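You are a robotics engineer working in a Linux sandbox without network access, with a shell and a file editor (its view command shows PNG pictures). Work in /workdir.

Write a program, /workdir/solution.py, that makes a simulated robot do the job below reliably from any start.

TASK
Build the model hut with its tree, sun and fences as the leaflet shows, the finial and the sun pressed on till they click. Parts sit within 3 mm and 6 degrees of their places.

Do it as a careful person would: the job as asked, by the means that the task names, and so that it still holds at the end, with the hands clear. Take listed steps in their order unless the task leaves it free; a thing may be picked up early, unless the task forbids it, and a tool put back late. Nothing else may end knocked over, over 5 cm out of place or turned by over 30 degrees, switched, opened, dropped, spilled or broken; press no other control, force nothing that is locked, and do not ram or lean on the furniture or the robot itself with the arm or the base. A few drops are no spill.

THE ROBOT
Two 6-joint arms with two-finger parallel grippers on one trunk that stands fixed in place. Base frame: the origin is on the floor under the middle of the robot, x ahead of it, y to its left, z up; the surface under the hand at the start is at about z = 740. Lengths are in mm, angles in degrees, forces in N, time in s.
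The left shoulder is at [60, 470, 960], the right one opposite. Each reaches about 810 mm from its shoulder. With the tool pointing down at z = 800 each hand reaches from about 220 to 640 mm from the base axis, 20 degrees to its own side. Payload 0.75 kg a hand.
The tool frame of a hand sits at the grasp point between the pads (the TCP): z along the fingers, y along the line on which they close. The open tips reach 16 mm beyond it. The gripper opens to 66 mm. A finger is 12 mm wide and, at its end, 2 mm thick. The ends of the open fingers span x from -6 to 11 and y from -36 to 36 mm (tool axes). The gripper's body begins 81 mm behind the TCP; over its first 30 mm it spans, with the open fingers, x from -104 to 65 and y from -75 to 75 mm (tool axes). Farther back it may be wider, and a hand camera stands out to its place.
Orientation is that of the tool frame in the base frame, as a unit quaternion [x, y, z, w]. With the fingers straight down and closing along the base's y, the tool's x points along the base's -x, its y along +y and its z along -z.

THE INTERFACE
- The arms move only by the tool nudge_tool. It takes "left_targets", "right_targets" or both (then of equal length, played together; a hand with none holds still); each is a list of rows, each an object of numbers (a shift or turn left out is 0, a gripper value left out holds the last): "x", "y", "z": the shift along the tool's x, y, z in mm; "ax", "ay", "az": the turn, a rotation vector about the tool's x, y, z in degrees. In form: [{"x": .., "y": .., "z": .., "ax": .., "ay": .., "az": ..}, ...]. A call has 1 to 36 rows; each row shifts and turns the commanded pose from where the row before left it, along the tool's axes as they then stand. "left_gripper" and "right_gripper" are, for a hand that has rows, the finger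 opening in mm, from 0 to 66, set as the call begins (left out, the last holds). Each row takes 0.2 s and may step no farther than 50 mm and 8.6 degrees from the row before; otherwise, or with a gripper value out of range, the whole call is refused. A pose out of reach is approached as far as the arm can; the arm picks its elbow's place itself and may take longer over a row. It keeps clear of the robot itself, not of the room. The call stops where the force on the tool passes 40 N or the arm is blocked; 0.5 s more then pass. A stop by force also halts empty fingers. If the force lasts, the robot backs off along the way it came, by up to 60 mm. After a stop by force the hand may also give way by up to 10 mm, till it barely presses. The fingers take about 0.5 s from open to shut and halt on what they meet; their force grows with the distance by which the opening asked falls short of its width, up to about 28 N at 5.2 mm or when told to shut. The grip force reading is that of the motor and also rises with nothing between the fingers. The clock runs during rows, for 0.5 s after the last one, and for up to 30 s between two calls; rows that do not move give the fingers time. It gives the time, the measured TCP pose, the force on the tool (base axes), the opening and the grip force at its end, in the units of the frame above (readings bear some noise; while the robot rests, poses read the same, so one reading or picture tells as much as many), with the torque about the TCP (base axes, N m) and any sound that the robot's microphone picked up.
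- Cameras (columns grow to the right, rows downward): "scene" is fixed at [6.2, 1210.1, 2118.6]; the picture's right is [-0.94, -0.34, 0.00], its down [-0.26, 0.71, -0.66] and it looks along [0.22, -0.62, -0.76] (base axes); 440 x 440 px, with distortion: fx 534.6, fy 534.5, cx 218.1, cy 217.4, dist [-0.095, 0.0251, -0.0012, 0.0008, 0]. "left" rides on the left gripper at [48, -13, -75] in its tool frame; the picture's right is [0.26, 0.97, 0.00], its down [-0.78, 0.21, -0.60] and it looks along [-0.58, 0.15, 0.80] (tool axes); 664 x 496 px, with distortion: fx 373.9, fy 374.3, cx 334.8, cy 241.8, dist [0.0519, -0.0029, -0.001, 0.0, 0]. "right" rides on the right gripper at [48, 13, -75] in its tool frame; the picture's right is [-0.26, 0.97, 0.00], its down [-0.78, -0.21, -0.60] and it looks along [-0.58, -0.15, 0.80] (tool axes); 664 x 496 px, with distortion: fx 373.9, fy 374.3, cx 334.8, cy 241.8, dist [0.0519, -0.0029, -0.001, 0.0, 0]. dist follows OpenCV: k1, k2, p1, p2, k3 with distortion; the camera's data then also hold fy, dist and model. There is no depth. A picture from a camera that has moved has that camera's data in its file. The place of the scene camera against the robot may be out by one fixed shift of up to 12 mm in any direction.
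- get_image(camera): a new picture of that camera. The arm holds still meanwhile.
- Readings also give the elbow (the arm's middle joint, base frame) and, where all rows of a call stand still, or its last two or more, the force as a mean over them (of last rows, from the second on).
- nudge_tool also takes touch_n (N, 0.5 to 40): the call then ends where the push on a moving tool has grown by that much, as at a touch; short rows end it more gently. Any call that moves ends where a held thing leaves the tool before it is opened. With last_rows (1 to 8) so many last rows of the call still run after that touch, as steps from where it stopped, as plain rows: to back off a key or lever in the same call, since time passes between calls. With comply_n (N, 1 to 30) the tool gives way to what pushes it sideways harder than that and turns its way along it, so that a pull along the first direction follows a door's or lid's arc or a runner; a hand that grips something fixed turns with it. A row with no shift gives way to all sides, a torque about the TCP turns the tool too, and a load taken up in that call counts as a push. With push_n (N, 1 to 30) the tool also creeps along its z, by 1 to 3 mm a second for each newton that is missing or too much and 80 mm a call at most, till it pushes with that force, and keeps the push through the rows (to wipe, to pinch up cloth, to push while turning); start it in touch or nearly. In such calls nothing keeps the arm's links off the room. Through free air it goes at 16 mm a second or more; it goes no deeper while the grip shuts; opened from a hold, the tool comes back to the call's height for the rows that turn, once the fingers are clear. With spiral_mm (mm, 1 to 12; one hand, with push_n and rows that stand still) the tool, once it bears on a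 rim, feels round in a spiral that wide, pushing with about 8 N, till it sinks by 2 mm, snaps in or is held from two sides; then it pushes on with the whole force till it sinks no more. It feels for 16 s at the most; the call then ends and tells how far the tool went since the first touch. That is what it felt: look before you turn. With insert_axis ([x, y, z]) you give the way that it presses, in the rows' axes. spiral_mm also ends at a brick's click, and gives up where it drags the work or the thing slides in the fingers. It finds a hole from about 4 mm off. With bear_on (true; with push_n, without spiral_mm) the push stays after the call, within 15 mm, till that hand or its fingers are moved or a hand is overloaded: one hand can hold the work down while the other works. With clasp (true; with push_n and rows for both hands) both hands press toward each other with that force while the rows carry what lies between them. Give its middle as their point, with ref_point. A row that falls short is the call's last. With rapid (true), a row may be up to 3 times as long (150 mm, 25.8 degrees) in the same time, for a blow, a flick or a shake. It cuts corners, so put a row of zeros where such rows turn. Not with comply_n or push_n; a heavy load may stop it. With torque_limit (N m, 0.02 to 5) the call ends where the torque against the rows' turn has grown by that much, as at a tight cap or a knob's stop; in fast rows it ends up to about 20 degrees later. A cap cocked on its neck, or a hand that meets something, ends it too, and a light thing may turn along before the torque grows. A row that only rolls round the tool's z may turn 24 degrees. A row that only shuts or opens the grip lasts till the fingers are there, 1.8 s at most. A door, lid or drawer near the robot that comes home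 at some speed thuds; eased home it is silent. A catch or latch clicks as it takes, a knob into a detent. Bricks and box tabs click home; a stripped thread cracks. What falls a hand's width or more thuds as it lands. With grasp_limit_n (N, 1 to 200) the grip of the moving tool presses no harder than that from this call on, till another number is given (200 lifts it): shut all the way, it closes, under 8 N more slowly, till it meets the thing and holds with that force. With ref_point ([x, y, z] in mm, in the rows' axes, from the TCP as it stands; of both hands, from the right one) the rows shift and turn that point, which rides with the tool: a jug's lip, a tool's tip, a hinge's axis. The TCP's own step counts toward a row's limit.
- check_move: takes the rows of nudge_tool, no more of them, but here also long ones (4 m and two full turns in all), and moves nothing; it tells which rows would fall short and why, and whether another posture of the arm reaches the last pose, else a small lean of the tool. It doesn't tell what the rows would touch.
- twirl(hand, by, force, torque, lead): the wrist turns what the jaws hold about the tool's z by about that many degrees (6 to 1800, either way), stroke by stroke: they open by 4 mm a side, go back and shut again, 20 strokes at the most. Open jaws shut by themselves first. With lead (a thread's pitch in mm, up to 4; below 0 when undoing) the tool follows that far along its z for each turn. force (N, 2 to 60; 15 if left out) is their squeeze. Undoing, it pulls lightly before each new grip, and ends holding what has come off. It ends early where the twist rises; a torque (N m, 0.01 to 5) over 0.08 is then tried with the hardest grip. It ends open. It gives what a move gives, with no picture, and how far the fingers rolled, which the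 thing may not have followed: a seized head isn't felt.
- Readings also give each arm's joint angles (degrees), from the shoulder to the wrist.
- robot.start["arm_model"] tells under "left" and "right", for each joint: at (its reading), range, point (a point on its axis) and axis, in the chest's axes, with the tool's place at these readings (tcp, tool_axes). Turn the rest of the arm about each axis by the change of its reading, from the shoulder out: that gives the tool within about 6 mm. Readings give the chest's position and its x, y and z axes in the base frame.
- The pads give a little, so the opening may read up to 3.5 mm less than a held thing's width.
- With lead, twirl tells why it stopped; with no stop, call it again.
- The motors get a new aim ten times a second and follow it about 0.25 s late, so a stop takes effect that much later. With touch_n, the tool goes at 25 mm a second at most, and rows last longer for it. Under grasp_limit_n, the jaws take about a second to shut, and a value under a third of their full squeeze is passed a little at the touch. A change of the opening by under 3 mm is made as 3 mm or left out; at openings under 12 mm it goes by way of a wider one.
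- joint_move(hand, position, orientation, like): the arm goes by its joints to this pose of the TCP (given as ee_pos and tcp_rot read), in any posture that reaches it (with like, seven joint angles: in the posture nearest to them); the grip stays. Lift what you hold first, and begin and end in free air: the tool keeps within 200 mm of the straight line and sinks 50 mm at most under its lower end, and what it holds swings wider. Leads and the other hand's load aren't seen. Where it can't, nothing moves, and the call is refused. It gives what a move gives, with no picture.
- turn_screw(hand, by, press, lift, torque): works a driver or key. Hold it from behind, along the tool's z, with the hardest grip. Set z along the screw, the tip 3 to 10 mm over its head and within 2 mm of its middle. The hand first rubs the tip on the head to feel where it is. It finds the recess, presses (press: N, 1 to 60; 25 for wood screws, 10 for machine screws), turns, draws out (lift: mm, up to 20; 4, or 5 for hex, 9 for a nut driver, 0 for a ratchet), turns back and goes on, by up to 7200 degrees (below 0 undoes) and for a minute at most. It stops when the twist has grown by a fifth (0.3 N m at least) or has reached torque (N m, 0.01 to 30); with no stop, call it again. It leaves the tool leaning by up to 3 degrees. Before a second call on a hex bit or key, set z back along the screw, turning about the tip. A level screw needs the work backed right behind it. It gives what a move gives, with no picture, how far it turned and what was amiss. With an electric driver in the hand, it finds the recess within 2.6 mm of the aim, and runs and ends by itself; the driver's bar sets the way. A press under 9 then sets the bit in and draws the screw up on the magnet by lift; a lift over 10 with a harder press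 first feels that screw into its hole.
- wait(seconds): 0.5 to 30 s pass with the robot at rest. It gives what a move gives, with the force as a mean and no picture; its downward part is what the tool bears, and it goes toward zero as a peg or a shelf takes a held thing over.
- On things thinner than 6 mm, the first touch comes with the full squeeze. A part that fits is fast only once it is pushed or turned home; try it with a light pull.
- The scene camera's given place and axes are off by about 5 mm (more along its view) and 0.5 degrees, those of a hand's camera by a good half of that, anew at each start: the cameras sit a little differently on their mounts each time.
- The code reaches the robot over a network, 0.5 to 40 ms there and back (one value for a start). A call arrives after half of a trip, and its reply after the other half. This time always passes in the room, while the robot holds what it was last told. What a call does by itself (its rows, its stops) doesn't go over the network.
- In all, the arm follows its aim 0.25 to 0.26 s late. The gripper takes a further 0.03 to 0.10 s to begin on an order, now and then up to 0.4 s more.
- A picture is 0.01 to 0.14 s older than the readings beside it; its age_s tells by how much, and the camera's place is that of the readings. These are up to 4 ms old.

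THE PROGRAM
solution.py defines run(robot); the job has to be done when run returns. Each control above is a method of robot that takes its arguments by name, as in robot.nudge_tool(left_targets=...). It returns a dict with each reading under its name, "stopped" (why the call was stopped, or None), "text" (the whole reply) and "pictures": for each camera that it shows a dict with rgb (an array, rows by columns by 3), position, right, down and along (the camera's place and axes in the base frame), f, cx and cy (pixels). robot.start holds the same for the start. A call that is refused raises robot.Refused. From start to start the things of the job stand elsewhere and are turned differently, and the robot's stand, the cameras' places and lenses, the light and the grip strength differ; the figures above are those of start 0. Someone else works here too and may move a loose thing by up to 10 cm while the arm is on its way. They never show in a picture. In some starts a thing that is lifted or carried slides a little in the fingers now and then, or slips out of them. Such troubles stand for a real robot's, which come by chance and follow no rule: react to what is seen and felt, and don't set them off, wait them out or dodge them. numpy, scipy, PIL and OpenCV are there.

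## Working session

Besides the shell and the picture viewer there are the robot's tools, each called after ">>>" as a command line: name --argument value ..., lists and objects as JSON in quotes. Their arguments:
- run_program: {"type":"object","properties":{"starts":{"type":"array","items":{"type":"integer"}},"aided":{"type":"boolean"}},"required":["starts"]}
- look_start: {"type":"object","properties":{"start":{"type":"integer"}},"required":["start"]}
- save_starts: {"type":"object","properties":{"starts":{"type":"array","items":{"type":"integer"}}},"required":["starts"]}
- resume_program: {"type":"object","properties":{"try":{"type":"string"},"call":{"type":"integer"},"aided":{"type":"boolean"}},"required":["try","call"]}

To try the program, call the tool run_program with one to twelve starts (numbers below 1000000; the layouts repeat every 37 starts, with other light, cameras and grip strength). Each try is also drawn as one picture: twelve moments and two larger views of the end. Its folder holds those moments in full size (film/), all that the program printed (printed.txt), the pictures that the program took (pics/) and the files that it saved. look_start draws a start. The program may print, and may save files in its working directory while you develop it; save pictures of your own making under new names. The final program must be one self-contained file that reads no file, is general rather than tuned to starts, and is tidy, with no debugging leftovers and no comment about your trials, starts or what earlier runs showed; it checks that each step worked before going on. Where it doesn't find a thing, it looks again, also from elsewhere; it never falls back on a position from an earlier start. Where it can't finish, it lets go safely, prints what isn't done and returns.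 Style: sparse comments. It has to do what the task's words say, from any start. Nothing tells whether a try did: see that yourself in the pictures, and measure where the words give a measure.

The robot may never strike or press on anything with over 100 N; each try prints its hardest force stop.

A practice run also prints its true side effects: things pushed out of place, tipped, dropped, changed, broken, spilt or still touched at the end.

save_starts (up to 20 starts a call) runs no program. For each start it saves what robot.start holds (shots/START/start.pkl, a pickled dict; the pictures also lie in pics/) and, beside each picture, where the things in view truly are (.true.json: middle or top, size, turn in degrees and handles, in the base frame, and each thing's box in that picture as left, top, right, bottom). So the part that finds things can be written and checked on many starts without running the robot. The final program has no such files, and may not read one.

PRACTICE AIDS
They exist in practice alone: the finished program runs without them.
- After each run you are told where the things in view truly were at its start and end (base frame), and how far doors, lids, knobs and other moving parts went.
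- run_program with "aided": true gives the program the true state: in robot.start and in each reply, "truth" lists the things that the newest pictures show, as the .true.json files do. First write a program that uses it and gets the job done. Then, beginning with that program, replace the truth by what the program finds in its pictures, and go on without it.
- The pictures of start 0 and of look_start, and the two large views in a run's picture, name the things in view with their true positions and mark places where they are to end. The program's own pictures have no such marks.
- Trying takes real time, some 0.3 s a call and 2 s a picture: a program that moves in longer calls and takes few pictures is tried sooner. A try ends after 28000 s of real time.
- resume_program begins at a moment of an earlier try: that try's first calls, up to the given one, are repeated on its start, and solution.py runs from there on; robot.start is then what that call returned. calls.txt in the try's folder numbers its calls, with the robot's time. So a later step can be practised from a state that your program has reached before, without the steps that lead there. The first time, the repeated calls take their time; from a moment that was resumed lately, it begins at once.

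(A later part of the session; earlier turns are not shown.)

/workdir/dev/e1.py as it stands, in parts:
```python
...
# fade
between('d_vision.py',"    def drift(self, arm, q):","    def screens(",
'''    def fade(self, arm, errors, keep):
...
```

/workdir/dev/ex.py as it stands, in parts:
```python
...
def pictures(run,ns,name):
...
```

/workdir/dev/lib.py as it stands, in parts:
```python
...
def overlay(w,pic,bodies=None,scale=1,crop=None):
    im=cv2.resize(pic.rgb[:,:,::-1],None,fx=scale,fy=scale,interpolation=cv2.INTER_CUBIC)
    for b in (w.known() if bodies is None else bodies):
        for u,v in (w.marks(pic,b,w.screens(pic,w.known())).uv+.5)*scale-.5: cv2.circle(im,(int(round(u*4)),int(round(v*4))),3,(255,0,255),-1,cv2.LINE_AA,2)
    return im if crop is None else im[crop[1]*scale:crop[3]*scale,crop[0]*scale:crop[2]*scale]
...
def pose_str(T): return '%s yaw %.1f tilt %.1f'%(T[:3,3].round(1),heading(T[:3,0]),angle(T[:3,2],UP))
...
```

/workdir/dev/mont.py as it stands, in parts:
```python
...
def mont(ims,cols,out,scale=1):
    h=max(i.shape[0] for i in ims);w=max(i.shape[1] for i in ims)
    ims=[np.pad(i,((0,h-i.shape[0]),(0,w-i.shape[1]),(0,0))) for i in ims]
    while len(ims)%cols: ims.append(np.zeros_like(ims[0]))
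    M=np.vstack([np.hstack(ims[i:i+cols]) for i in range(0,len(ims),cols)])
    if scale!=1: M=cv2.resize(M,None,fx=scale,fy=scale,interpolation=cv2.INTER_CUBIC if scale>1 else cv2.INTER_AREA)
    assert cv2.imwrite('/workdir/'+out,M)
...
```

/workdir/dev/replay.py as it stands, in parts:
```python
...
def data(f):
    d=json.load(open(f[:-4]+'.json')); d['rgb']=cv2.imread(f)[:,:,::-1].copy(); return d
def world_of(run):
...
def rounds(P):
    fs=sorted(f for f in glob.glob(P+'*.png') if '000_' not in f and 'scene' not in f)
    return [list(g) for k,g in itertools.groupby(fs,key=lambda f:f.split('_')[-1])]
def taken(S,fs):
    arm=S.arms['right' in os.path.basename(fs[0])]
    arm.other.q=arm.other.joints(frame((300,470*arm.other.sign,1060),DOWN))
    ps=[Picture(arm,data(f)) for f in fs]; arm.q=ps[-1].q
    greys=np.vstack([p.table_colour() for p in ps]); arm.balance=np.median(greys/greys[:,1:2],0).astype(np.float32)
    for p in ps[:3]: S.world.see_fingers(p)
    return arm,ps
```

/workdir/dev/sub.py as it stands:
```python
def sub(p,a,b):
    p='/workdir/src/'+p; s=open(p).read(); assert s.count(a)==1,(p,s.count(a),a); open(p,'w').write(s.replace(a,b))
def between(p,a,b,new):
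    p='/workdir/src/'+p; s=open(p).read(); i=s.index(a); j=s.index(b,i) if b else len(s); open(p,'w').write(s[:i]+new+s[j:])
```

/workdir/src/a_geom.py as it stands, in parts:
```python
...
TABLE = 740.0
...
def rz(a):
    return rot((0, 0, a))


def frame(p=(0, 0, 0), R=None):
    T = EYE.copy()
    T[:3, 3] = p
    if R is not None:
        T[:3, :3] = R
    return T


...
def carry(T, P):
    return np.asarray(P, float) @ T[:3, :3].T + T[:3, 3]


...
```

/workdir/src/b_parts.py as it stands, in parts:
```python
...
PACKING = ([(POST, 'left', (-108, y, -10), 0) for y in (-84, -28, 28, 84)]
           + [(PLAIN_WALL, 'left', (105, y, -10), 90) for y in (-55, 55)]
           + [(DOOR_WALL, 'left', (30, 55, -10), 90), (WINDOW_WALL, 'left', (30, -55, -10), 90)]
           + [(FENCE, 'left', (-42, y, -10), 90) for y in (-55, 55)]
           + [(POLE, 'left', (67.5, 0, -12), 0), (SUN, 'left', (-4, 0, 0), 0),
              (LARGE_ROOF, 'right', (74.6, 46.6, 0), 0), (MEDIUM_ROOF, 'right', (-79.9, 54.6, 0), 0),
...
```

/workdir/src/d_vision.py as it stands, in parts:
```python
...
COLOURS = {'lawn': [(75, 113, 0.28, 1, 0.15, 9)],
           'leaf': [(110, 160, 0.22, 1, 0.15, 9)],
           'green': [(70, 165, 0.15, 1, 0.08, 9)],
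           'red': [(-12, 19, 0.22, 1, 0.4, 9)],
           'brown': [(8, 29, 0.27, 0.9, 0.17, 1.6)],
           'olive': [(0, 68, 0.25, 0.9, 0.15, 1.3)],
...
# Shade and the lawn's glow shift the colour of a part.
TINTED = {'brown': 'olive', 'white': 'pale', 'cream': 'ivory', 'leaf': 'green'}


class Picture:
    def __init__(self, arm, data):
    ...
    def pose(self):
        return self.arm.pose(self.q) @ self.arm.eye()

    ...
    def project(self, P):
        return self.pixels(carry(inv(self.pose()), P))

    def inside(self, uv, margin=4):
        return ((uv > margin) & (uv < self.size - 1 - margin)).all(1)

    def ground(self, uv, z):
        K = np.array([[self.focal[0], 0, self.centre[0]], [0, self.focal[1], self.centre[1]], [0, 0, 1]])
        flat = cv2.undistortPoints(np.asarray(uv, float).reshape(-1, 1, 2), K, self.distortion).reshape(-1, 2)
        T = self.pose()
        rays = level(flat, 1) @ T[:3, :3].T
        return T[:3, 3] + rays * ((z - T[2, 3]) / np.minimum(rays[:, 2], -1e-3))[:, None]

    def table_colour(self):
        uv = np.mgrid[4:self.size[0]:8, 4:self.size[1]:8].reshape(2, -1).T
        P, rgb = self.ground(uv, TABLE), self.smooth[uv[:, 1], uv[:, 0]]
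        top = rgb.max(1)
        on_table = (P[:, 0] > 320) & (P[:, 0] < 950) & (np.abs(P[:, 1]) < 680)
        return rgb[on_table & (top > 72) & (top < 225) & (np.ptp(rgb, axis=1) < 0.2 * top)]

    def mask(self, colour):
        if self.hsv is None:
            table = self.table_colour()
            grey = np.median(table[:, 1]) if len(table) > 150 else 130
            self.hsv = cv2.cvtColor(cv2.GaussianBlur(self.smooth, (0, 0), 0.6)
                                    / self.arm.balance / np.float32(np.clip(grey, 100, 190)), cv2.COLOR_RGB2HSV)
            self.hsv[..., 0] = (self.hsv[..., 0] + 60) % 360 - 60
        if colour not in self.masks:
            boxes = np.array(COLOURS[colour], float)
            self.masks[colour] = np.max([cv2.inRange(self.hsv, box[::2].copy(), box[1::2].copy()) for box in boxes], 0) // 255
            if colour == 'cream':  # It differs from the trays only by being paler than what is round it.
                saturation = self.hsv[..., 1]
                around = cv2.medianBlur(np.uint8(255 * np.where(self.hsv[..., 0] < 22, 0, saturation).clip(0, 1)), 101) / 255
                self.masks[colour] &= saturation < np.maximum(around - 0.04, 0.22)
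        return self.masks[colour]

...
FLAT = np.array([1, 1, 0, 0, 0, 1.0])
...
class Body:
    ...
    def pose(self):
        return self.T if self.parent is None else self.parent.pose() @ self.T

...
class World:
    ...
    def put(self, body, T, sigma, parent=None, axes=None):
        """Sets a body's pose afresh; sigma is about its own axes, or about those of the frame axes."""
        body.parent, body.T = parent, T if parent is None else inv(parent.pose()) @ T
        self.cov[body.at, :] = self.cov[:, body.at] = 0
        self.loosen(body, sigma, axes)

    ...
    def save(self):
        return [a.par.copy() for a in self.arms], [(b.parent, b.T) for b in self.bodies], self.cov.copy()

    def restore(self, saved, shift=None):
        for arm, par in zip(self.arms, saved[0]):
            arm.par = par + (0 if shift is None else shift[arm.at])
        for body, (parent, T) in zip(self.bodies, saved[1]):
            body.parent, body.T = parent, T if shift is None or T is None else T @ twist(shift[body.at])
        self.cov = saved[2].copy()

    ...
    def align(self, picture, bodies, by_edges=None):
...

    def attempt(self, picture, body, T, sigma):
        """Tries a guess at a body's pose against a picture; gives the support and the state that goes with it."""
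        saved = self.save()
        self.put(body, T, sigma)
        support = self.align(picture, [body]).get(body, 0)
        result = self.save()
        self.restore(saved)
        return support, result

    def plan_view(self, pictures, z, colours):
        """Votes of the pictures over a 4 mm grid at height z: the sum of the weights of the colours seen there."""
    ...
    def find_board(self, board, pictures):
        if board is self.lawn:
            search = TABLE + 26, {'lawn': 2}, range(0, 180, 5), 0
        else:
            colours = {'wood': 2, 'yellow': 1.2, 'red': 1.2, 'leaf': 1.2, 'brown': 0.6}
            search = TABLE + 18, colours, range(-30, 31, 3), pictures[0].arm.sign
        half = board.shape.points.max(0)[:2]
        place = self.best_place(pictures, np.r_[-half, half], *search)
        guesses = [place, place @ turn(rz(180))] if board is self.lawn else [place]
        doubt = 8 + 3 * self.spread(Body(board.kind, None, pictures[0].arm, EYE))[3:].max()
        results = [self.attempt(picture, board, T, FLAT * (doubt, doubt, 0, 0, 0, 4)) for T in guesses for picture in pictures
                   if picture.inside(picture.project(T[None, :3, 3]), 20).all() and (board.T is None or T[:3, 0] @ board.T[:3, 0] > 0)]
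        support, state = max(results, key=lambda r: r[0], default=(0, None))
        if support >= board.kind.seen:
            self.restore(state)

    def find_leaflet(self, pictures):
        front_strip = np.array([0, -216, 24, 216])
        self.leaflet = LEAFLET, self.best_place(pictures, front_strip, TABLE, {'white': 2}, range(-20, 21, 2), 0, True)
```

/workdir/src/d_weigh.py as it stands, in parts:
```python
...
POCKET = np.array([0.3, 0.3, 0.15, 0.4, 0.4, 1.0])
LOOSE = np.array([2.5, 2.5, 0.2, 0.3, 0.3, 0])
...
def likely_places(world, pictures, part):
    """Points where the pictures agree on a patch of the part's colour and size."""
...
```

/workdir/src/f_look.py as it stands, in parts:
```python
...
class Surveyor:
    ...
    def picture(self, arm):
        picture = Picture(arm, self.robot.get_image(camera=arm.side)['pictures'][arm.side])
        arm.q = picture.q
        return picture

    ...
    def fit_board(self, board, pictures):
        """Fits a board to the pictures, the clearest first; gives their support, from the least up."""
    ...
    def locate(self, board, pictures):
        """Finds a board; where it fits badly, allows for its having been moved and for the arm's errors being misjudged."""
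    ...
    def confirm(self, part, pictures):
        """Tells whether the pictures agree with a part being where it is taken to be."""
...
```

View /workdir/v/a.png

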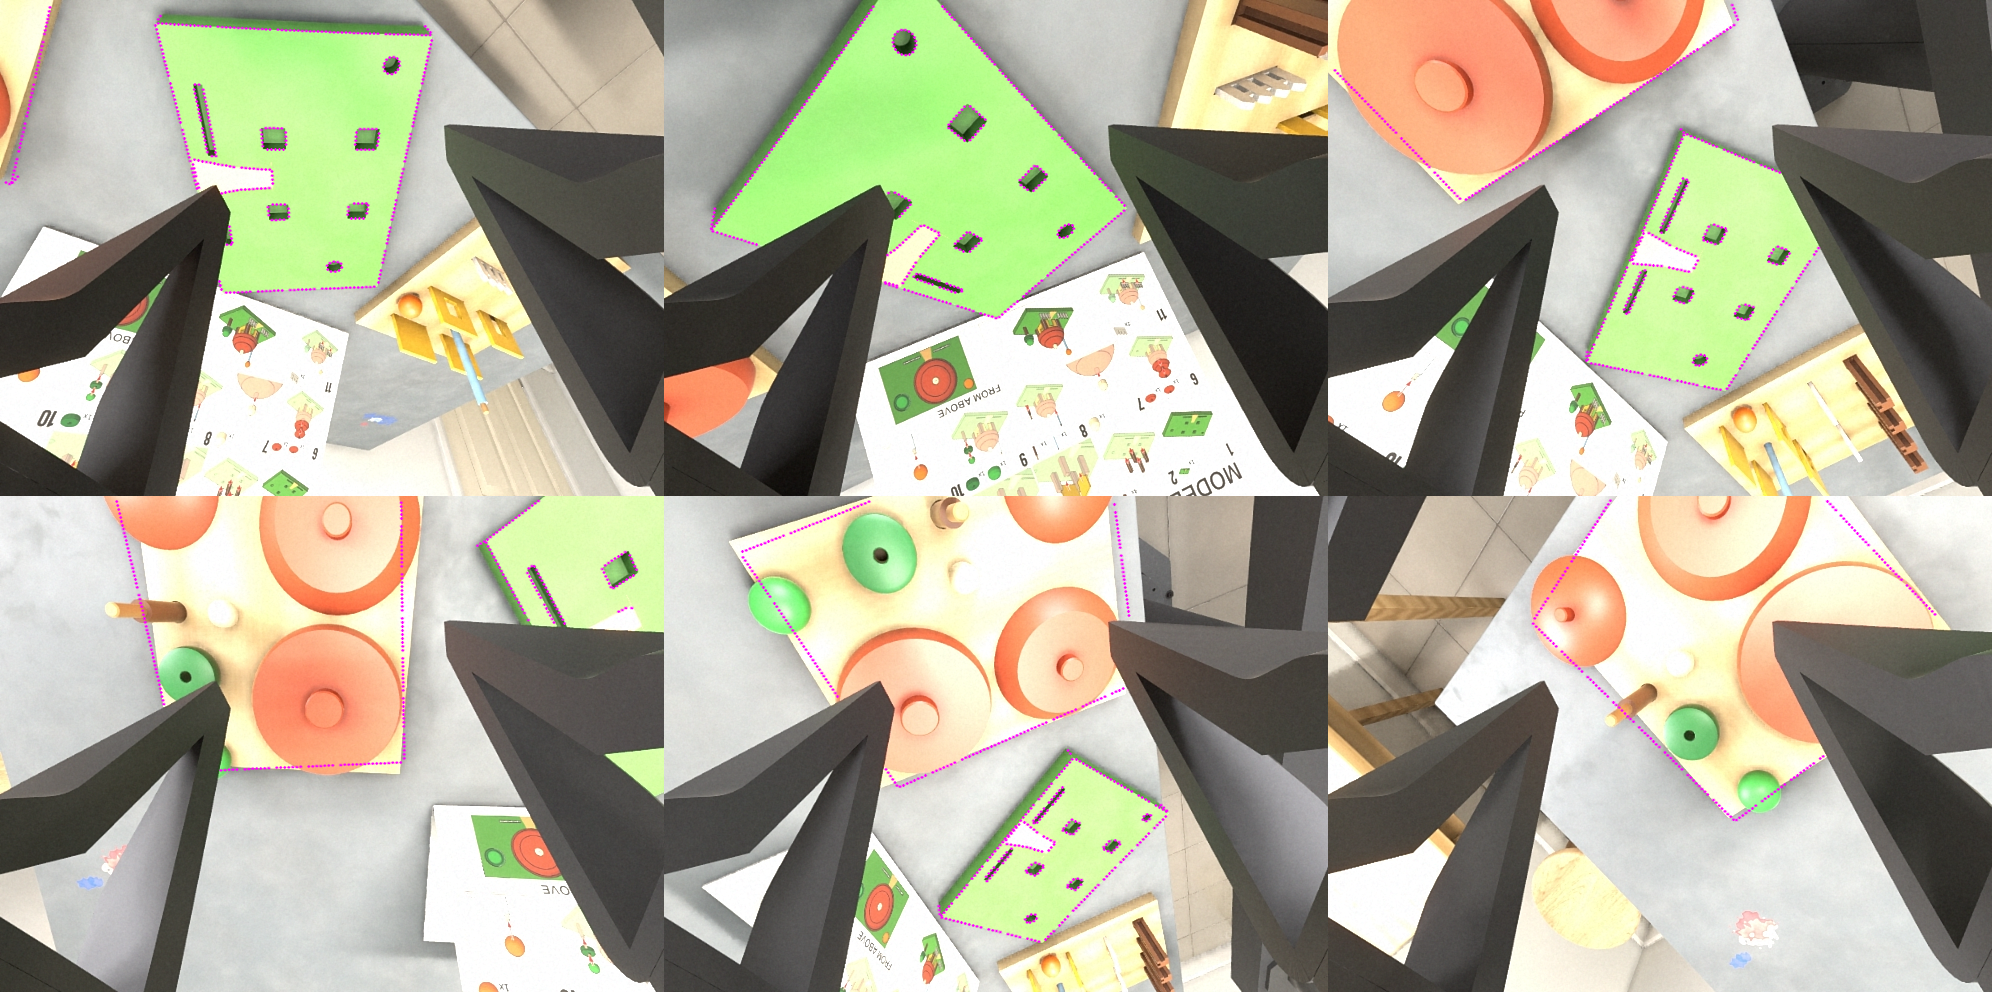

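View /workdir/v/b.png

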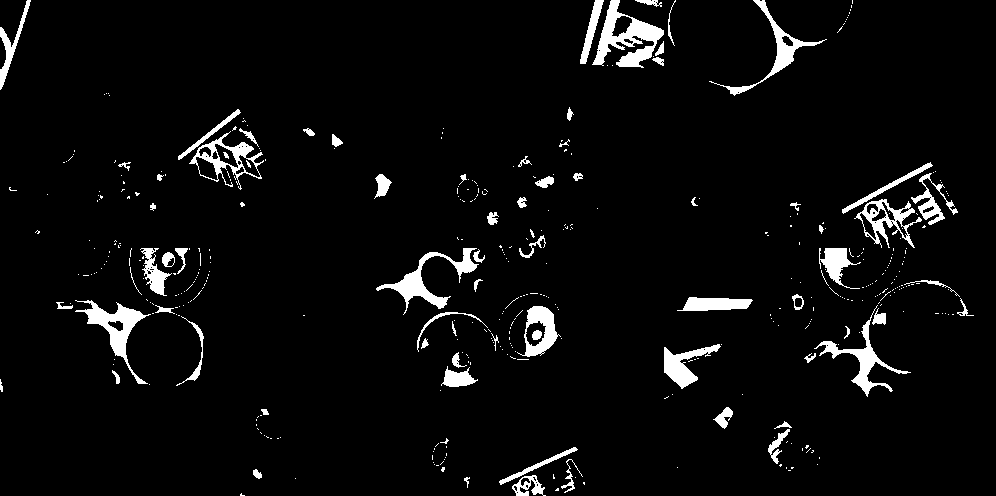

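```bash
cd /workdir; cat > dev/a_tmp.py <<'EOF'
from replay import *
rows={}
for d in sorted(glob.glob('/workdir/runs/0[3-5]*_start*')):
    run=os.path.basename(d); n=run.split('start')[1]
    if n in rows or not os.path.exists(d+'/pics/000_left.png'): continue
    try:
        S,P=world_of(run); R=rounds(P)[:2]; out=[]
        if len(R)<2 or min(map(len,R))<4: continue
        for fs in R:
            arm=S.arms['right' in os.path.basename(fs[0])]; g=[];c=[]
            for f in fs[2:5]:
                p=Picture(arm,data(f))
                uv=np.mgrid[4:p.size[0]:8,4:p.size[1]:8].reshape(2,-1).T
                Pt,rgb=p.ground(uv,TABLE),p.smooth[uv[:,1],uv[:,0]]
                on=(Pt[:,0]>320)&(Pt[:,0]<650)&(np.abs(Pt[:,1])<680)&(rgb.max(1)>90)
                g.append(np.median(p.table_colour()[:,1])); c.append((rgb[on,:2].min(1)>250).mean())
            out+= [np.mean(g),np.mean(c)]
        rows[n]=(run,*out)
    except Exception as e: pass
print(len(rows))
for k,name in ((2,'left'),(4,'right')):
    print(name,np.percentile([r[k-1] for r in rows.values()],(0,5,25,50,75,95,100)))
    for r in sorted(rows.values(),key=lambda r:-r[k])[:8]: print('  ',r[0],np.array(r[1:]))
    print('  dark',[(r[0],round(float(r[k-1]))) for r in sorted(rows.values(),key=lambda r:r[k-1])[:4]])
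EOF
cd dev; time timeout 550 python a_tmp.py; cat ../src/d_weigh.py; ls ../shots | wc -l
```

```text
110
left [118.56 128.75 139.03 147.05 152.47 165.56 188.38]
   051_start118 [188.38   0.13 138.66   0.  ]
   043_start88 [179.9    0.08 127.02   0.  ]
   041_start83 [147.65   0.06 126.63   0.  ]
   051_start125 [168.52   0.05 135.17   0.  ]
   051_start110 [171.08   0.05 151.1    0.02]
   039_start57 [169.84   0.04 148.54   0.01]
   041_start78 [160.92   0.03 144.05   0.  ]
   047_start97 [151.32   0.03 139.58   0.  ]
  dark [('031_start72', 119), ('030_start25', 121), ('052_start134', 122), ('052_start129', 126)]
right [121.6  133.35 142.93 149.57 158.78 169.04 192.57]
   053_start335 [143.92   0.   192.57   0.16]
   047_start96 [152.46   0.01 177.97   0.09]
   031_start116 [163.08   0.02 167.12   0.08]
   039_start66 [151.26   0.   164.79   0.08]
   039_start49 [128.59   0.   162.04   0.07]
   041_start74 [137.94   0.   166.55   0.06]
   052_start130 [135.56   0.   158.81   0.05]
   041_start80 [130.34   0.   161.4    0.05]
  dark [('051_start119', 122), ('041_start83', 127), ('043_start88', 127), ('053_start330', 132)]
# ---------------------------------------------------------------- finding loose parts

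POCKET = np.array([0.3, 0.3, 0.15, 0.4, 0.4, 1.0])
LOOSE = np.array([2.5, 2.5, 0.2, 0.3, 0.3, 0])
SETTLED = np.array([0.3, 0.3, 0.3, 0.5, 0.5, 1.0])
LOOK_ALIKES = [{'red', 'brown', 'orange', 'yellow'}, {'cream', 'white'}, {'leaf'}, {'blue'}]


def paint(image, polygons, value, grow=0):
    for polygon in polygons:
        points = np.round(np.clip(polygon, -4000, 4000) * 8).astype(np.int32)
        cv2.fillConvexPoly(image, points, value, shift=3)
        if grow:
            cv2.polylines(image, [points], True, value, grow, shift=3)
    return image


def unexplained(world, picture, part):
    """Where a picture has the part's colour with nothing known to account for it, and where it can tell at all."""
    colour = part.shape.colour
    alike = next(group for group in LOOK_ALIKES if colour in group)
    found, clear = picture.mask(colour).copy(), np.ones_like(picture.mask(colour))
    for shape, T in [(b.shape, b.pose()) for b in world.known() if b.sure and b is not part] + [world.leaflet]:
        if shape.colour in alike or shape is LEAFLET:
            paint(clear, picture.outlines(shape, T), 0, 5)
    for shape, T in picture.fingers():
        paint(clear, picture.outlines(shape, picture.pose() @ T), 0, 3)
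    found = cv2.morphologyEx(found & clear, cv2.MORPH_OPEN, np.ones((3, 3), np.uint8))
    return found, clear & (found | (1 - cv2.erode(picture.mask('black'), np.ones((9, 9), np.uint8))))


def ground_height(world, points):
    return np.max([np.where((np.abs(carry(inv(b.pose()), points)[..., :2]) < b.shape.points.max(0)[:2]).all(-1), b.pose()[2, 3], TABLE)
                   for b in world.boards], 0)


def standing(world, part, place, R=None):
    return frame((*place[:2], ground_height(world, place) - part.shape.points[:, 2].min()), R)


def cradles(world):
    """The mouths of the pockets that can cradle a round part, each with the kind that it is made for."""
    return [(world.trays[tray].pose() @ frame((*at[:2], 0)), kind) for kind, tray, at, _ in PACKING if kind in (POST, TRUNK)]


def likely_places(world, pictures, part):
    """Points where the pictures agree on a patch of the part's colour and size."""
    size = np.sort(np.ptp(part.shape.points, axis=0))
    grid = np.mgrid[200:760:4, -780:780:4]
    masks, places = [unexplained(world, p, part) for p in pictures], []
    inner, outer = (max(1, int(w / 8)) * 2 + 1 for w in (0.6 * size[1], 1.3 * size[2] + 16))
    for z in TABLE + size[0] / 2 + np.array([0, 12, 24]):
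        P, votes, seen = level(grid.reshape(2, -1).T, z), 0, 0.7
        for picture, (found, clear) in zip(pictures, masks):
            uv = picture.project(P).round().astype(int)
            u, v = np.clip(uv, 0, picture.size - 1).T
            inside = picture.inside(uv, 0)
            votes, seen = votes + found[v, u] * inside, seen + clear[v, u] * inside
        share = (votes / seen).reshape(grid.shape[1:]).astype(np.float32) ** 2
        score = cv2.blur(share, (inner, inner)) - cv2.blur(share, (outer, outer))
        peaks = np.argwhere((score == cv2.dilate(score, np.ones((9, 9)))) & (score > 0.04))
        places += [(score[i, j], np.r_[grid[:, i, j], z]) for i, j in peaks]
    chosen = []
    for score, place in sorted(places, key=lambda p: -p[0]):
        if all(norm(place - other) > 20 + size[2] / 2 for _, other in chosen):
            chosen.append((score, place))

    def standing_there(place):
        T = standing(world, part, place)
        return np.sort([world.attempt(picture, part, T, LOOSE)[0] for picture in pictures])[-3:].mean()

    return [place for _, place in sorted(chosen[:12], key=lambda c: -c[0] - (part.kind is FINIAL and standing_there(c[1])))[:3]]


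def attitudes(kind):
    if kind.turns:
        faces = [np.eye(3), rx(180)] + [rx(90) @ rz(a) for a in (0, 90, 180, 270)]
        return [rz(yaw) @ R for R in faces for yaw in range(0, 360, 12)]
    k = np.arange(260)
    z = 1 - (1 if kind is LARGE_CROWN else 2) * k / 259
    return [swing(UP, axis) for axis in np.c_[np.sqrt(1 - z * z)[:, None] * np.c_[np.cos(2.4 * k), np.sin(2.4 * k)], z]]


class Patch:
    """A small window of a picture round the patch of colour that is nearest to a place."""
    SIZE = 100

    def __init__(self, world, picture, part, place):
        self.picture, self.shape, self.camera = picture, part.shape, picture.pose()
        found, clear = unexplained(world, picture, part)
        if part.sure:
            found = paint(found, picture.outlines(part.shape, part.pose()), 1) & clear
        self.range = carry(inv(self.camera), place)[2]
        self.zoom = self.SIZE / (2 * (1.7 * part.shape.radius + 14) * picture.focal[0] / self.range)
        self.origin = picture.project(place[None])[0] - self.SIZE / 2 / self.zoom
        M = np.c_[np.eye(2), -self.origin] * self.zoom
        found, self.clear = (cv2.warpAffine(m, M, (self.SIZE,) * 2) for m in (found, clear))
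        _, labels, stats, centres = cv2.connectedComponentsWithStats(found)
        weight = stats[:, 4] * np.exp(-np.square(norm(centres - self.SIZE / 2) / (0.25 * self.SIZE)))
        weight[0] = 0
        self.mask = ((weight > 0.3 * weight.max())[labels]).astype(np.uint8)
        self.centre = np.argwhere(self.mask).mean(0)[::-1] if self.mask.sum() > 20 else None
        contours, _ = cv2.findContours(self.mask, cv2.RETR_EXTERNAL, cv2.CHAIN_APPROX_NONE)
        self.filled = cv2.drawContours(self.mask.copy(), contours, -1, 1, -1)
        bright = cv2.warpAffine(picture.smooth.max(2), M, (self.SIZE,) * 2) * cv2.erode(self.filled, np.ones((3, 3)))
        around = cv2.morphologyEx(bright, cv2.MORPH_CLOSE, cv2.getStructuringElement(cv2.MORPH_ELLIPSE, (21, 21)))
        dark = cv2.GaussianBlur((1 - (bright + 5) / (around + 5)) * (bright > 0), (0, 0), 1.3)
        _, darkness, _, self.spot = cv2.minMaxLoc(dark)
        self.spotted = np.clip((darkness - 0.15) / 0.15, 0, 1)

    def hole_conflict(self, T):
        """From 0 to 1: a dark spot that is not the hole under a part at T, or that hole in view with no dark spot."""
        facing = T[:3, 2] @ unit(T[:3, 3] - self.camera[:3, 3])
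        uv = np.clip((self.picture.project(T[None, :3, 3])[0] - self.origin) * self.zoom, 0, self.SIZE - 1)
        miss = min(1, norm(uv - self.spot) / 14) if facing > 0 else 1
        return self.spotted * miss + (1 - self.spotted) * np.clip(3 * facing - 1, 0, 1) * self.clear[int(uv[1]), int(uv[0])]

    def compare(self, T):
        """The overlap with the shape at T, and two rows of the equations for the shift that centres it."""
        outlines = [(P - self.origin) * self.zoom for P in self.picture.outlines(self.shape, T)]
        drawn = paint(np.zeros_like(self.mask), outlines, 1) & self.clear
        moments = cv2.moments(drawn, True)
        if not moments['m00']:
            return 0, np.zeros((2, 4))
        overlap = (drawn & self.filled).sum() / (drawn | self.filled).sum()
        miss = (self.centre - np.array([moments['m10'], moments['m01']]) / moments['m00']) / self.zoom
        P = carry(inv(self.camera), carry(T, self.shape.middle))
        rows = np.c_[np.eye(2), -P[:2] / P[2]] @ self.camera[:3, :3].T
        return overlap, np.c_[rows, miss * P[2] / self.picture.focal]


def identify(world, pictures, part, place):
    """Finds the pose of a part near a place from close pictures; tells whether it did."""
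    patches = [patch for patch in (Patch(world, p, part, place) for p in pictures) if patch.centre is not None]
    guesses, fits, kind = [], [], part.kind

    def likeness(T):
        buried = carry(T, part.shape.points)[:, 2].min() < TABLE - 8
        return np.mean([patch.compare(T)[0] - 0.6 * kind.hollow * patch.hole_conflict(T) for patch in patches] or [0]) - buried

    def rated(T, sigma, board=None, bonus=0.0):
        saved = world.save()
        world.put(part, T, sigma, board, T if bonus else T @ frame(part.shape.middle))
        for picture in pictures:
            world.align(picture, [part])
        support = [marks.support(p, part.shape.colour) for p in pictures for _, marks, _ in world.sightings(p, [part])]
        support, state, fitted = np.mean(support) if len(support) > 1 else 0, world.save(), part.pose()
        world.restore(saved)
        return support + likeness(fitted) + bonus * min(1, 2.5 - abs(fitted - T)[2, 3]), support, state, fitted

    if part.T is not None and norm(part.middle() - place) < 15:
        fits.append(rated(part.pose(), 2 * SETTLED, part.parent))
    middle = place
    for R in attitudes(kind) if len(patches) > 1 else ():
        T = frame(middle - R @ part.shape.middle, R)
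        for _ in range(2 if guesses else 4):
            rows = np.vstack([patch.compare(T)[1] for patch in patches])
            T[:3, 3] += np.linalg.solve(rows[:, :3].T @ rows[:, :3] + 0.01 * np.eye(3), rows[:, :3].T @ rows[:, 3])
        middle = middle if guesses else carry(T, part.shape.middle)
        guesses.append((likeness(T), T))
    guesses.sort(key=lambda g: -g[0])
    fits += [rated(T, (3, 3, 3, 7, 7, 7 * bool(kind.turns))) for score, T in guesses[:12 if kind.turns else 4] if score > 0.35]
    if not kind.turns and all(fit[1] < 0.75 for fit in fits):
        fits += [rated(standing(world, part, place + (x, y, 0)), 0.3 * LOOSE) for x in range(-6, 7, 3) for y in range(-6, 7, 3)]
    if not fits:
        return False
    T = max(fits, key=lambda fit: fit[0])[3]
    middle = carry(T, part.shape.middle)
    upright = standing(world, part, middle, swing(T[:3, 2], UP) @ T[:3, :3])
    if kind is not SUN or all(norm(mouth[:2, 3] - middle[:2]) > 6 for mouth, _ in cradles(world)):
        fits.append(rated(upright, LOOSE + (0, 0, 1, 0, 0, 5 * bool(kind.turns)), None, 0.08))
    fits += [rated(T, 2 * POCKET, board, 0.16) for T, board in world.homes(part)
             if norm(carry(T, part.shape.middle) - middle) < max(25, part.shape.radius)]
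    _, support, state, _ = max(fits, key=lambda fit: fit[0])
    if support >= kind.seen:
        world.restore(state)
    return support >= kind.seen
37
real	0m19.642s
user	0m18.365s
sys	0m0.656s
```

```bash
cd /workdir; cp -r src src_bak_053; cat > dev/a_tmp.py <<'EOF'
from replay import *
S,P=world_of('053_start335'); w=S.world
R=rounds(P)
for fs in R[:2]: arm,ps=taken(S,fs)
for k,pts in ((3,[(200,40),(200,80),(230,150),(240,250),(380,265),(410,15),(395,120),(140,60),(222,117),(60,150),(330,70),(290,40),(330,170),(280,220),(180,20)]),(4,[(100,55),(150,100),(200,120),(330,40),(350,90),(420,60),(290,260),(297,80),(390,170),(440,140),(290,160),(250,250)])):
    p=ps[k]; p.mask('wood')
    for u,v in pts: print(k,(u,v),p.rgb[v,u],p.hsv[v,u])
EOF
cd dev; python a_tmp.py
```

```text
3 (200, 40) [228 135  93] [19.04  0.52  1.27]
3 (200, 80) [253 254 246] [-13.21   0.     1.34]
3 (230, 150) [252 250 188] [57.13  0.23  1.34]
3 (240, 250) [255 255 213] [59.19  0.15  1.34]
3 (380, 265) [255 255 193] [59.41  0.22  1.34]
3 (410, 15) [255 143  89] [18.83  0.65  1.35]
3 (395, 120) [255 254 229] [56.51  0.08  1.34]
3 (140, 60) [201 198 197] [-54.85   0.01   1.07]
3 (222, 117) [252 252 253] [245.2    0.03   1.37]
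3 (60, 150) [218 219 219] [230.03   0.03   1.19]
3 (330, 70) [254 226 191] [30.9   0.23  1.34]
3 (290, 40) [255 205 164] [26.    0.34  1.34]
3 (330, 170) [255 159 122] [16.12  0.52  1.34]
3 (280, 220) [255 144 106] [14.34  0.58  1.34]
3 (180, 20) [252 168 123] [19.6   0.5   1.34]
4 (100, 55) [255 255 239] [56.97  0.04  1.47]
4 (150, 100) [255 236 176] [44.    0.3   1.47]
4 (200, 120) [254 255 200] [59.63  0.19  1.47]
4 (330, 40) [255 255 255] [246.63   0.03   1.51]
4 (350, 90) [255 254 249] [296.64   0.     1.47]
4 (420, 60) [255 255 238] [56.57  0.04  1.47]
4 (290, 260) [255 226 189] [31.25  0.24  1.47]
4 (297, 80) [252 253 253] [245.42   0.03   1.5 ]
4 (390, 170) [255 199 163] [21.24  0.34  1.47]
4 (440, 140) [255 207 161] [27.37  0.35  1.46]
4 (290, 160) [255 255 230] [57.9   0.07  1.47]
4 (250, 250) [253 211 175] [26.23  0.29  1.46]
```

```bash
cd /workdir; cat > dev/e_tmp.py <<'EOF'
from sub import *
sub('d_vision.py',"""TINTED = {'brown': 'olive', 'white': 'pale', 'cream': 'ivory', 'leaf': 'green'}
""","""TINTED = {'brown': 'olive', 'white': 'pale', 'cream': 'ivory', 'leaf': 'green'}
# Where a picture is overexposed, warm colours turn yellower and paler.
BLEACHED = {'red': (19, 32, 0.2, 0.6, 0, 9), 'wood': (40, 66, 0.04, 0.24, 0, 9)}
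""")
between('d_vision.py',"            boxes = np.array(COLOURS[colour], float)","            if colour == 'cream'","""            self.masks[colour] = np.max([self.within(box) for box in COLOURS[colour]], 0)
            if colour in BLEACHED:
                self.masks[colour] |= self.within(BLEACHED[colour]) & (self.smooth.max(2) > 248)
""")
sub('d_vision.py',"    def mask(self, colour):","""    def within(self, box):
        return cv2.inRange(self.hsv, np.array(box[::2], float), np.array(box[1::2], float)) // 255

    def mask(self, colour):""")
sub('d_vision.py',"def attempt(self, picture, body, T, sigma):","def attempt(self, picture, body, T, sigma, by_edges=None):")
sub('d_vision.py',"support = self.align(picture, [body]).get(body, 0)\n        result","support = self.align(picture, [body], by_edges).get(body, 0)\n        result")
between('d_vision.py',"        results = [self.attempt(picture, board, T, FLAT","        support, state = max(results","""        tries = [(picture, T) for T in guesses for picture in pictures
                 if picture.inside(picture.project(T[None, :3, 3]), 20).all() and (board.T is None or T[:3, 0] @ board.T[:3, 0] > 0)]
        results = []
        for by_edges in (None, board):
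            if all(support < board.kind.seen + 0.1 for support, _ in results):
                results += [self.attempt(picture, board, T, FLAT * (doubt, doubt, 0, 0, 0, 4), by_edges) for picture, T in tries]
""")
EOF
cd dev; python e_tmp.py; cat > a_tmp.py <<'EOF'
from replay import *
import lib
def survey(run,r=0,show=False):
    S,P=world_of(run); w=S.world; R=rounds(P); pictures=[]; out=[]
    for fs in R[2*r:2*r+2]:
        arm,ps=taken(S,fs[:6])
        S.locate(S.lawn,ps[:3])
        S.locate(w.trays[arm.side],ps[1:]); pictures+=ps
        sv=w.save(); sup=S.fit_board(w.trays[arm.side],ps[1:]); w.restore(sv)
        out.append('%s %s'%(pose_str(w.trays[arm.side].pose())[:-9],sup[-2:]))
    w.find_leaflet(pictures)
    for part, (_, side, at, yaw) in zip(w.parts, PACKING):
        w.put(part, w.trays[side].pose() @ frame(at, rz(yaw)), POCKET if at[2] else LOOSE, w.trays[side]); part.sure = True
    miss=[p for p in w.parts if not S.confirm(p,pictures)]
    for p in miss: p.sure=False
    print(run,r,*out,[(p.kind.name,[l.round() for l in likely_places(w,pictures,p)]) for p in miss],flush=True)
    if show:
        ps=pictures[-6:]
        mont([overlay(w,p) for p in ps[3:]]+[np.dstack([p.mask('wood')*255,p.mask('cream')*255,p.mask('red')*255]) for p in ps[3:]],3,'v/a.png')
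for r in range(6):
    try: survey('053_start335',r,r==0)
    except Trouble as e: print(r,e)
EOF
python a_tmp.py
```

```text
053_start335 0 [453.5 360.6 758. ] yaw 0.8 [1. 1.] [ 454.8 -316.7  758. ] yaw -1.6 [0.82 0.83] [('sun', [array([520., 268., 755.]), array([512., 232., 779.])]), ('small roof', [array([688., -60., 781.]), array([704., 100., 781.]), array([ 700., -484.,  769.])]), ('small crown', [array([ 592., -396.,  778.]), array([ 708., -112.,  778.])])]
053_start335 1 [453.9 363.1 758. ] yaw 1.1 [1. 1.] [ 455.5 -316.1  758. ] yaw -1.6 [0.82 0.83] [('sun', [array([520., 268., 755.]), array([ 380., -420.,  767.]), array([ 372., -384.,  755.])]), ('small roof', [array([ 356., -408.,  757.]), array([ 712., -504.,  757.])]), ('small crown', [array([ 592., -396.,  778.])])]
053_start335 2 [454.8 363.6 758. ] yaw 1.1 [1. 1.] [ 456.5 -315.8  758. ] yaw -1.5 [0.82 0.9 ] [('sun', [array([524., 268., 755.]), array([740., -36., 779.])]), ('small roof', [array([688., -60., 781.]), array([704., 100., 781.]), array([ 716., -504.,  757.])]), ('small crown', [array([ 596., -392.,  778.]), array([ 616., -452.,  754.]), array([ 712., -116.,  778.])])]
053_start335 3 [454.  363.4 758. ] yaw 1.0 [0.99 1.  ] [ 455.5 -315.3  758. ] yaw -1.5 [0.76 0.87] [('sun', [array([524., 268., 755.]), array([ 324., -380.,  767.]), array([ 388., -396.,  779.])]), ('small roof', [array([ 352., -396.,  769.])]), ('small crown', [array([ 592., -396.,  778.])])]
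053_start335 4 [453.9 363.4 758. ] yaw 1.1 [0.99 1.  ] [ 453.7 -315.9  758. ] yaw -1.7 [0.8  0.99] [('sun', [array([524., 272., 755.]), array([ 376., -404.,  755.]), array([ 308., -400.,  755.])]), ('small roof', [array([ 352., -400.,  769.])]), ('small crown', [array([ 592., -392.,  778.])])]
053_start335 5 [454. 364. 758.] yaw 1.3 [1. 1.] [ 454.5 -316.1  758. ] yaw -1.6 [0.75 0.79] [('sun', [array([524., 268., 755.]), array([ 308., -392.,  779.]), array([ 376., -424.,  755.])]), ('small roof', [array([ 348., -400.,  769.]), array([ 704., -484.,  769.])]), ('small crown', [array([ 592., -392.,  778.])])]
```

View /workdir/v/a.png

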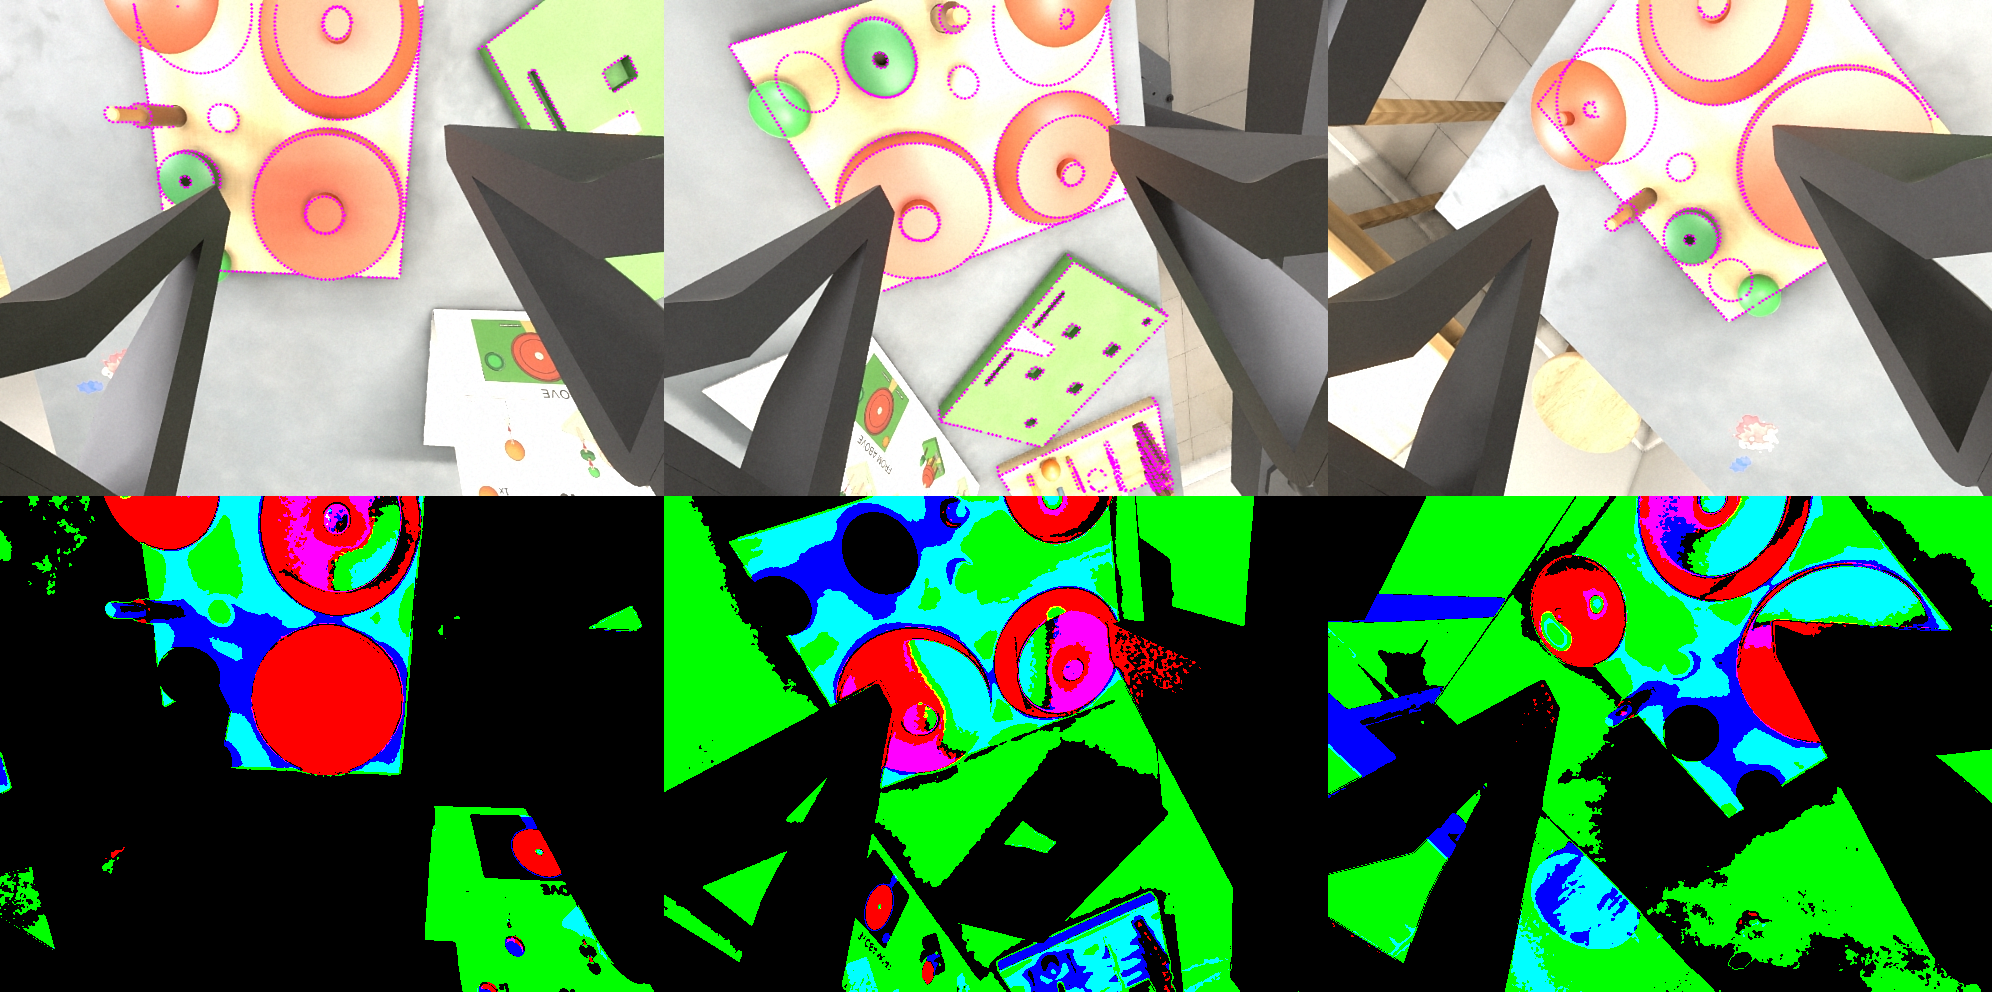

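```bash
cd /workdir/dev; cat > a_tmp.py <<'EOF'
from replay import *
def boards(run,r=0):
    S,P=world_of(run); w=S.world; R=rounds(P); pictures=[]
    for fs in R[2*r:2*r+2]:
        arm,ps=taken(S,fs[:6])
        S.locate(S.lawn,ps[:3]); S.locate(w.trays[arm.side],ps[1:]); pictures+=ps
    return S,w,pictures
ims=[]
for run,r in (('053_start335',0),('053_start335',1),('053_start335',2),('051_start118',0),('047_start96',0),('053_start330',0)):
    S,w,pictures=boards(run,r)
    w.find_leaflet(pictures); print(run,r,pose_str(w.leaflet[1]))
    votes,grid=w.plan_view(pictures,TABLE,{'white':2})
    im=np.dstack([np.uint8((votes+1)*127)]*3); im=cv2.resize(im,None,fx=2,fy=2)
    for shape,T in [w.leaflet]+[(b.shape,b.pose()) for b in w.boards]:
        Pw=carry(T,shape.points)[:,:2]; uv=((Pw-(150,-800))/2)[:,::-1]
        cv2.polylines(im,[cv2.convexHull(uv.astype(np.int32))],True,(0,0,255),1)
    ims.append(im)
mont(ims,2,'v/a.png')
EOF
python a_tmp.py
```

```text
053_start335 0 [ 266. -472.  740.] yaw 0.0 tilt 0.0
053_start335 1 [650.  56. 740.] yaw 0.0 tilt 0.0
053_start335 2 [ 266. -432.  740.] yaw 0.0 tilt 0.0
051_start118 0 [654.  28. 740.] yaw -2.0 tilt 0.0
047_start96 0 [658. 120. 740.] yaw 2.0 tilt 0.0
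053_start330 0 [602.  60. 740.] yaw 0.0 tilt 0.0
```

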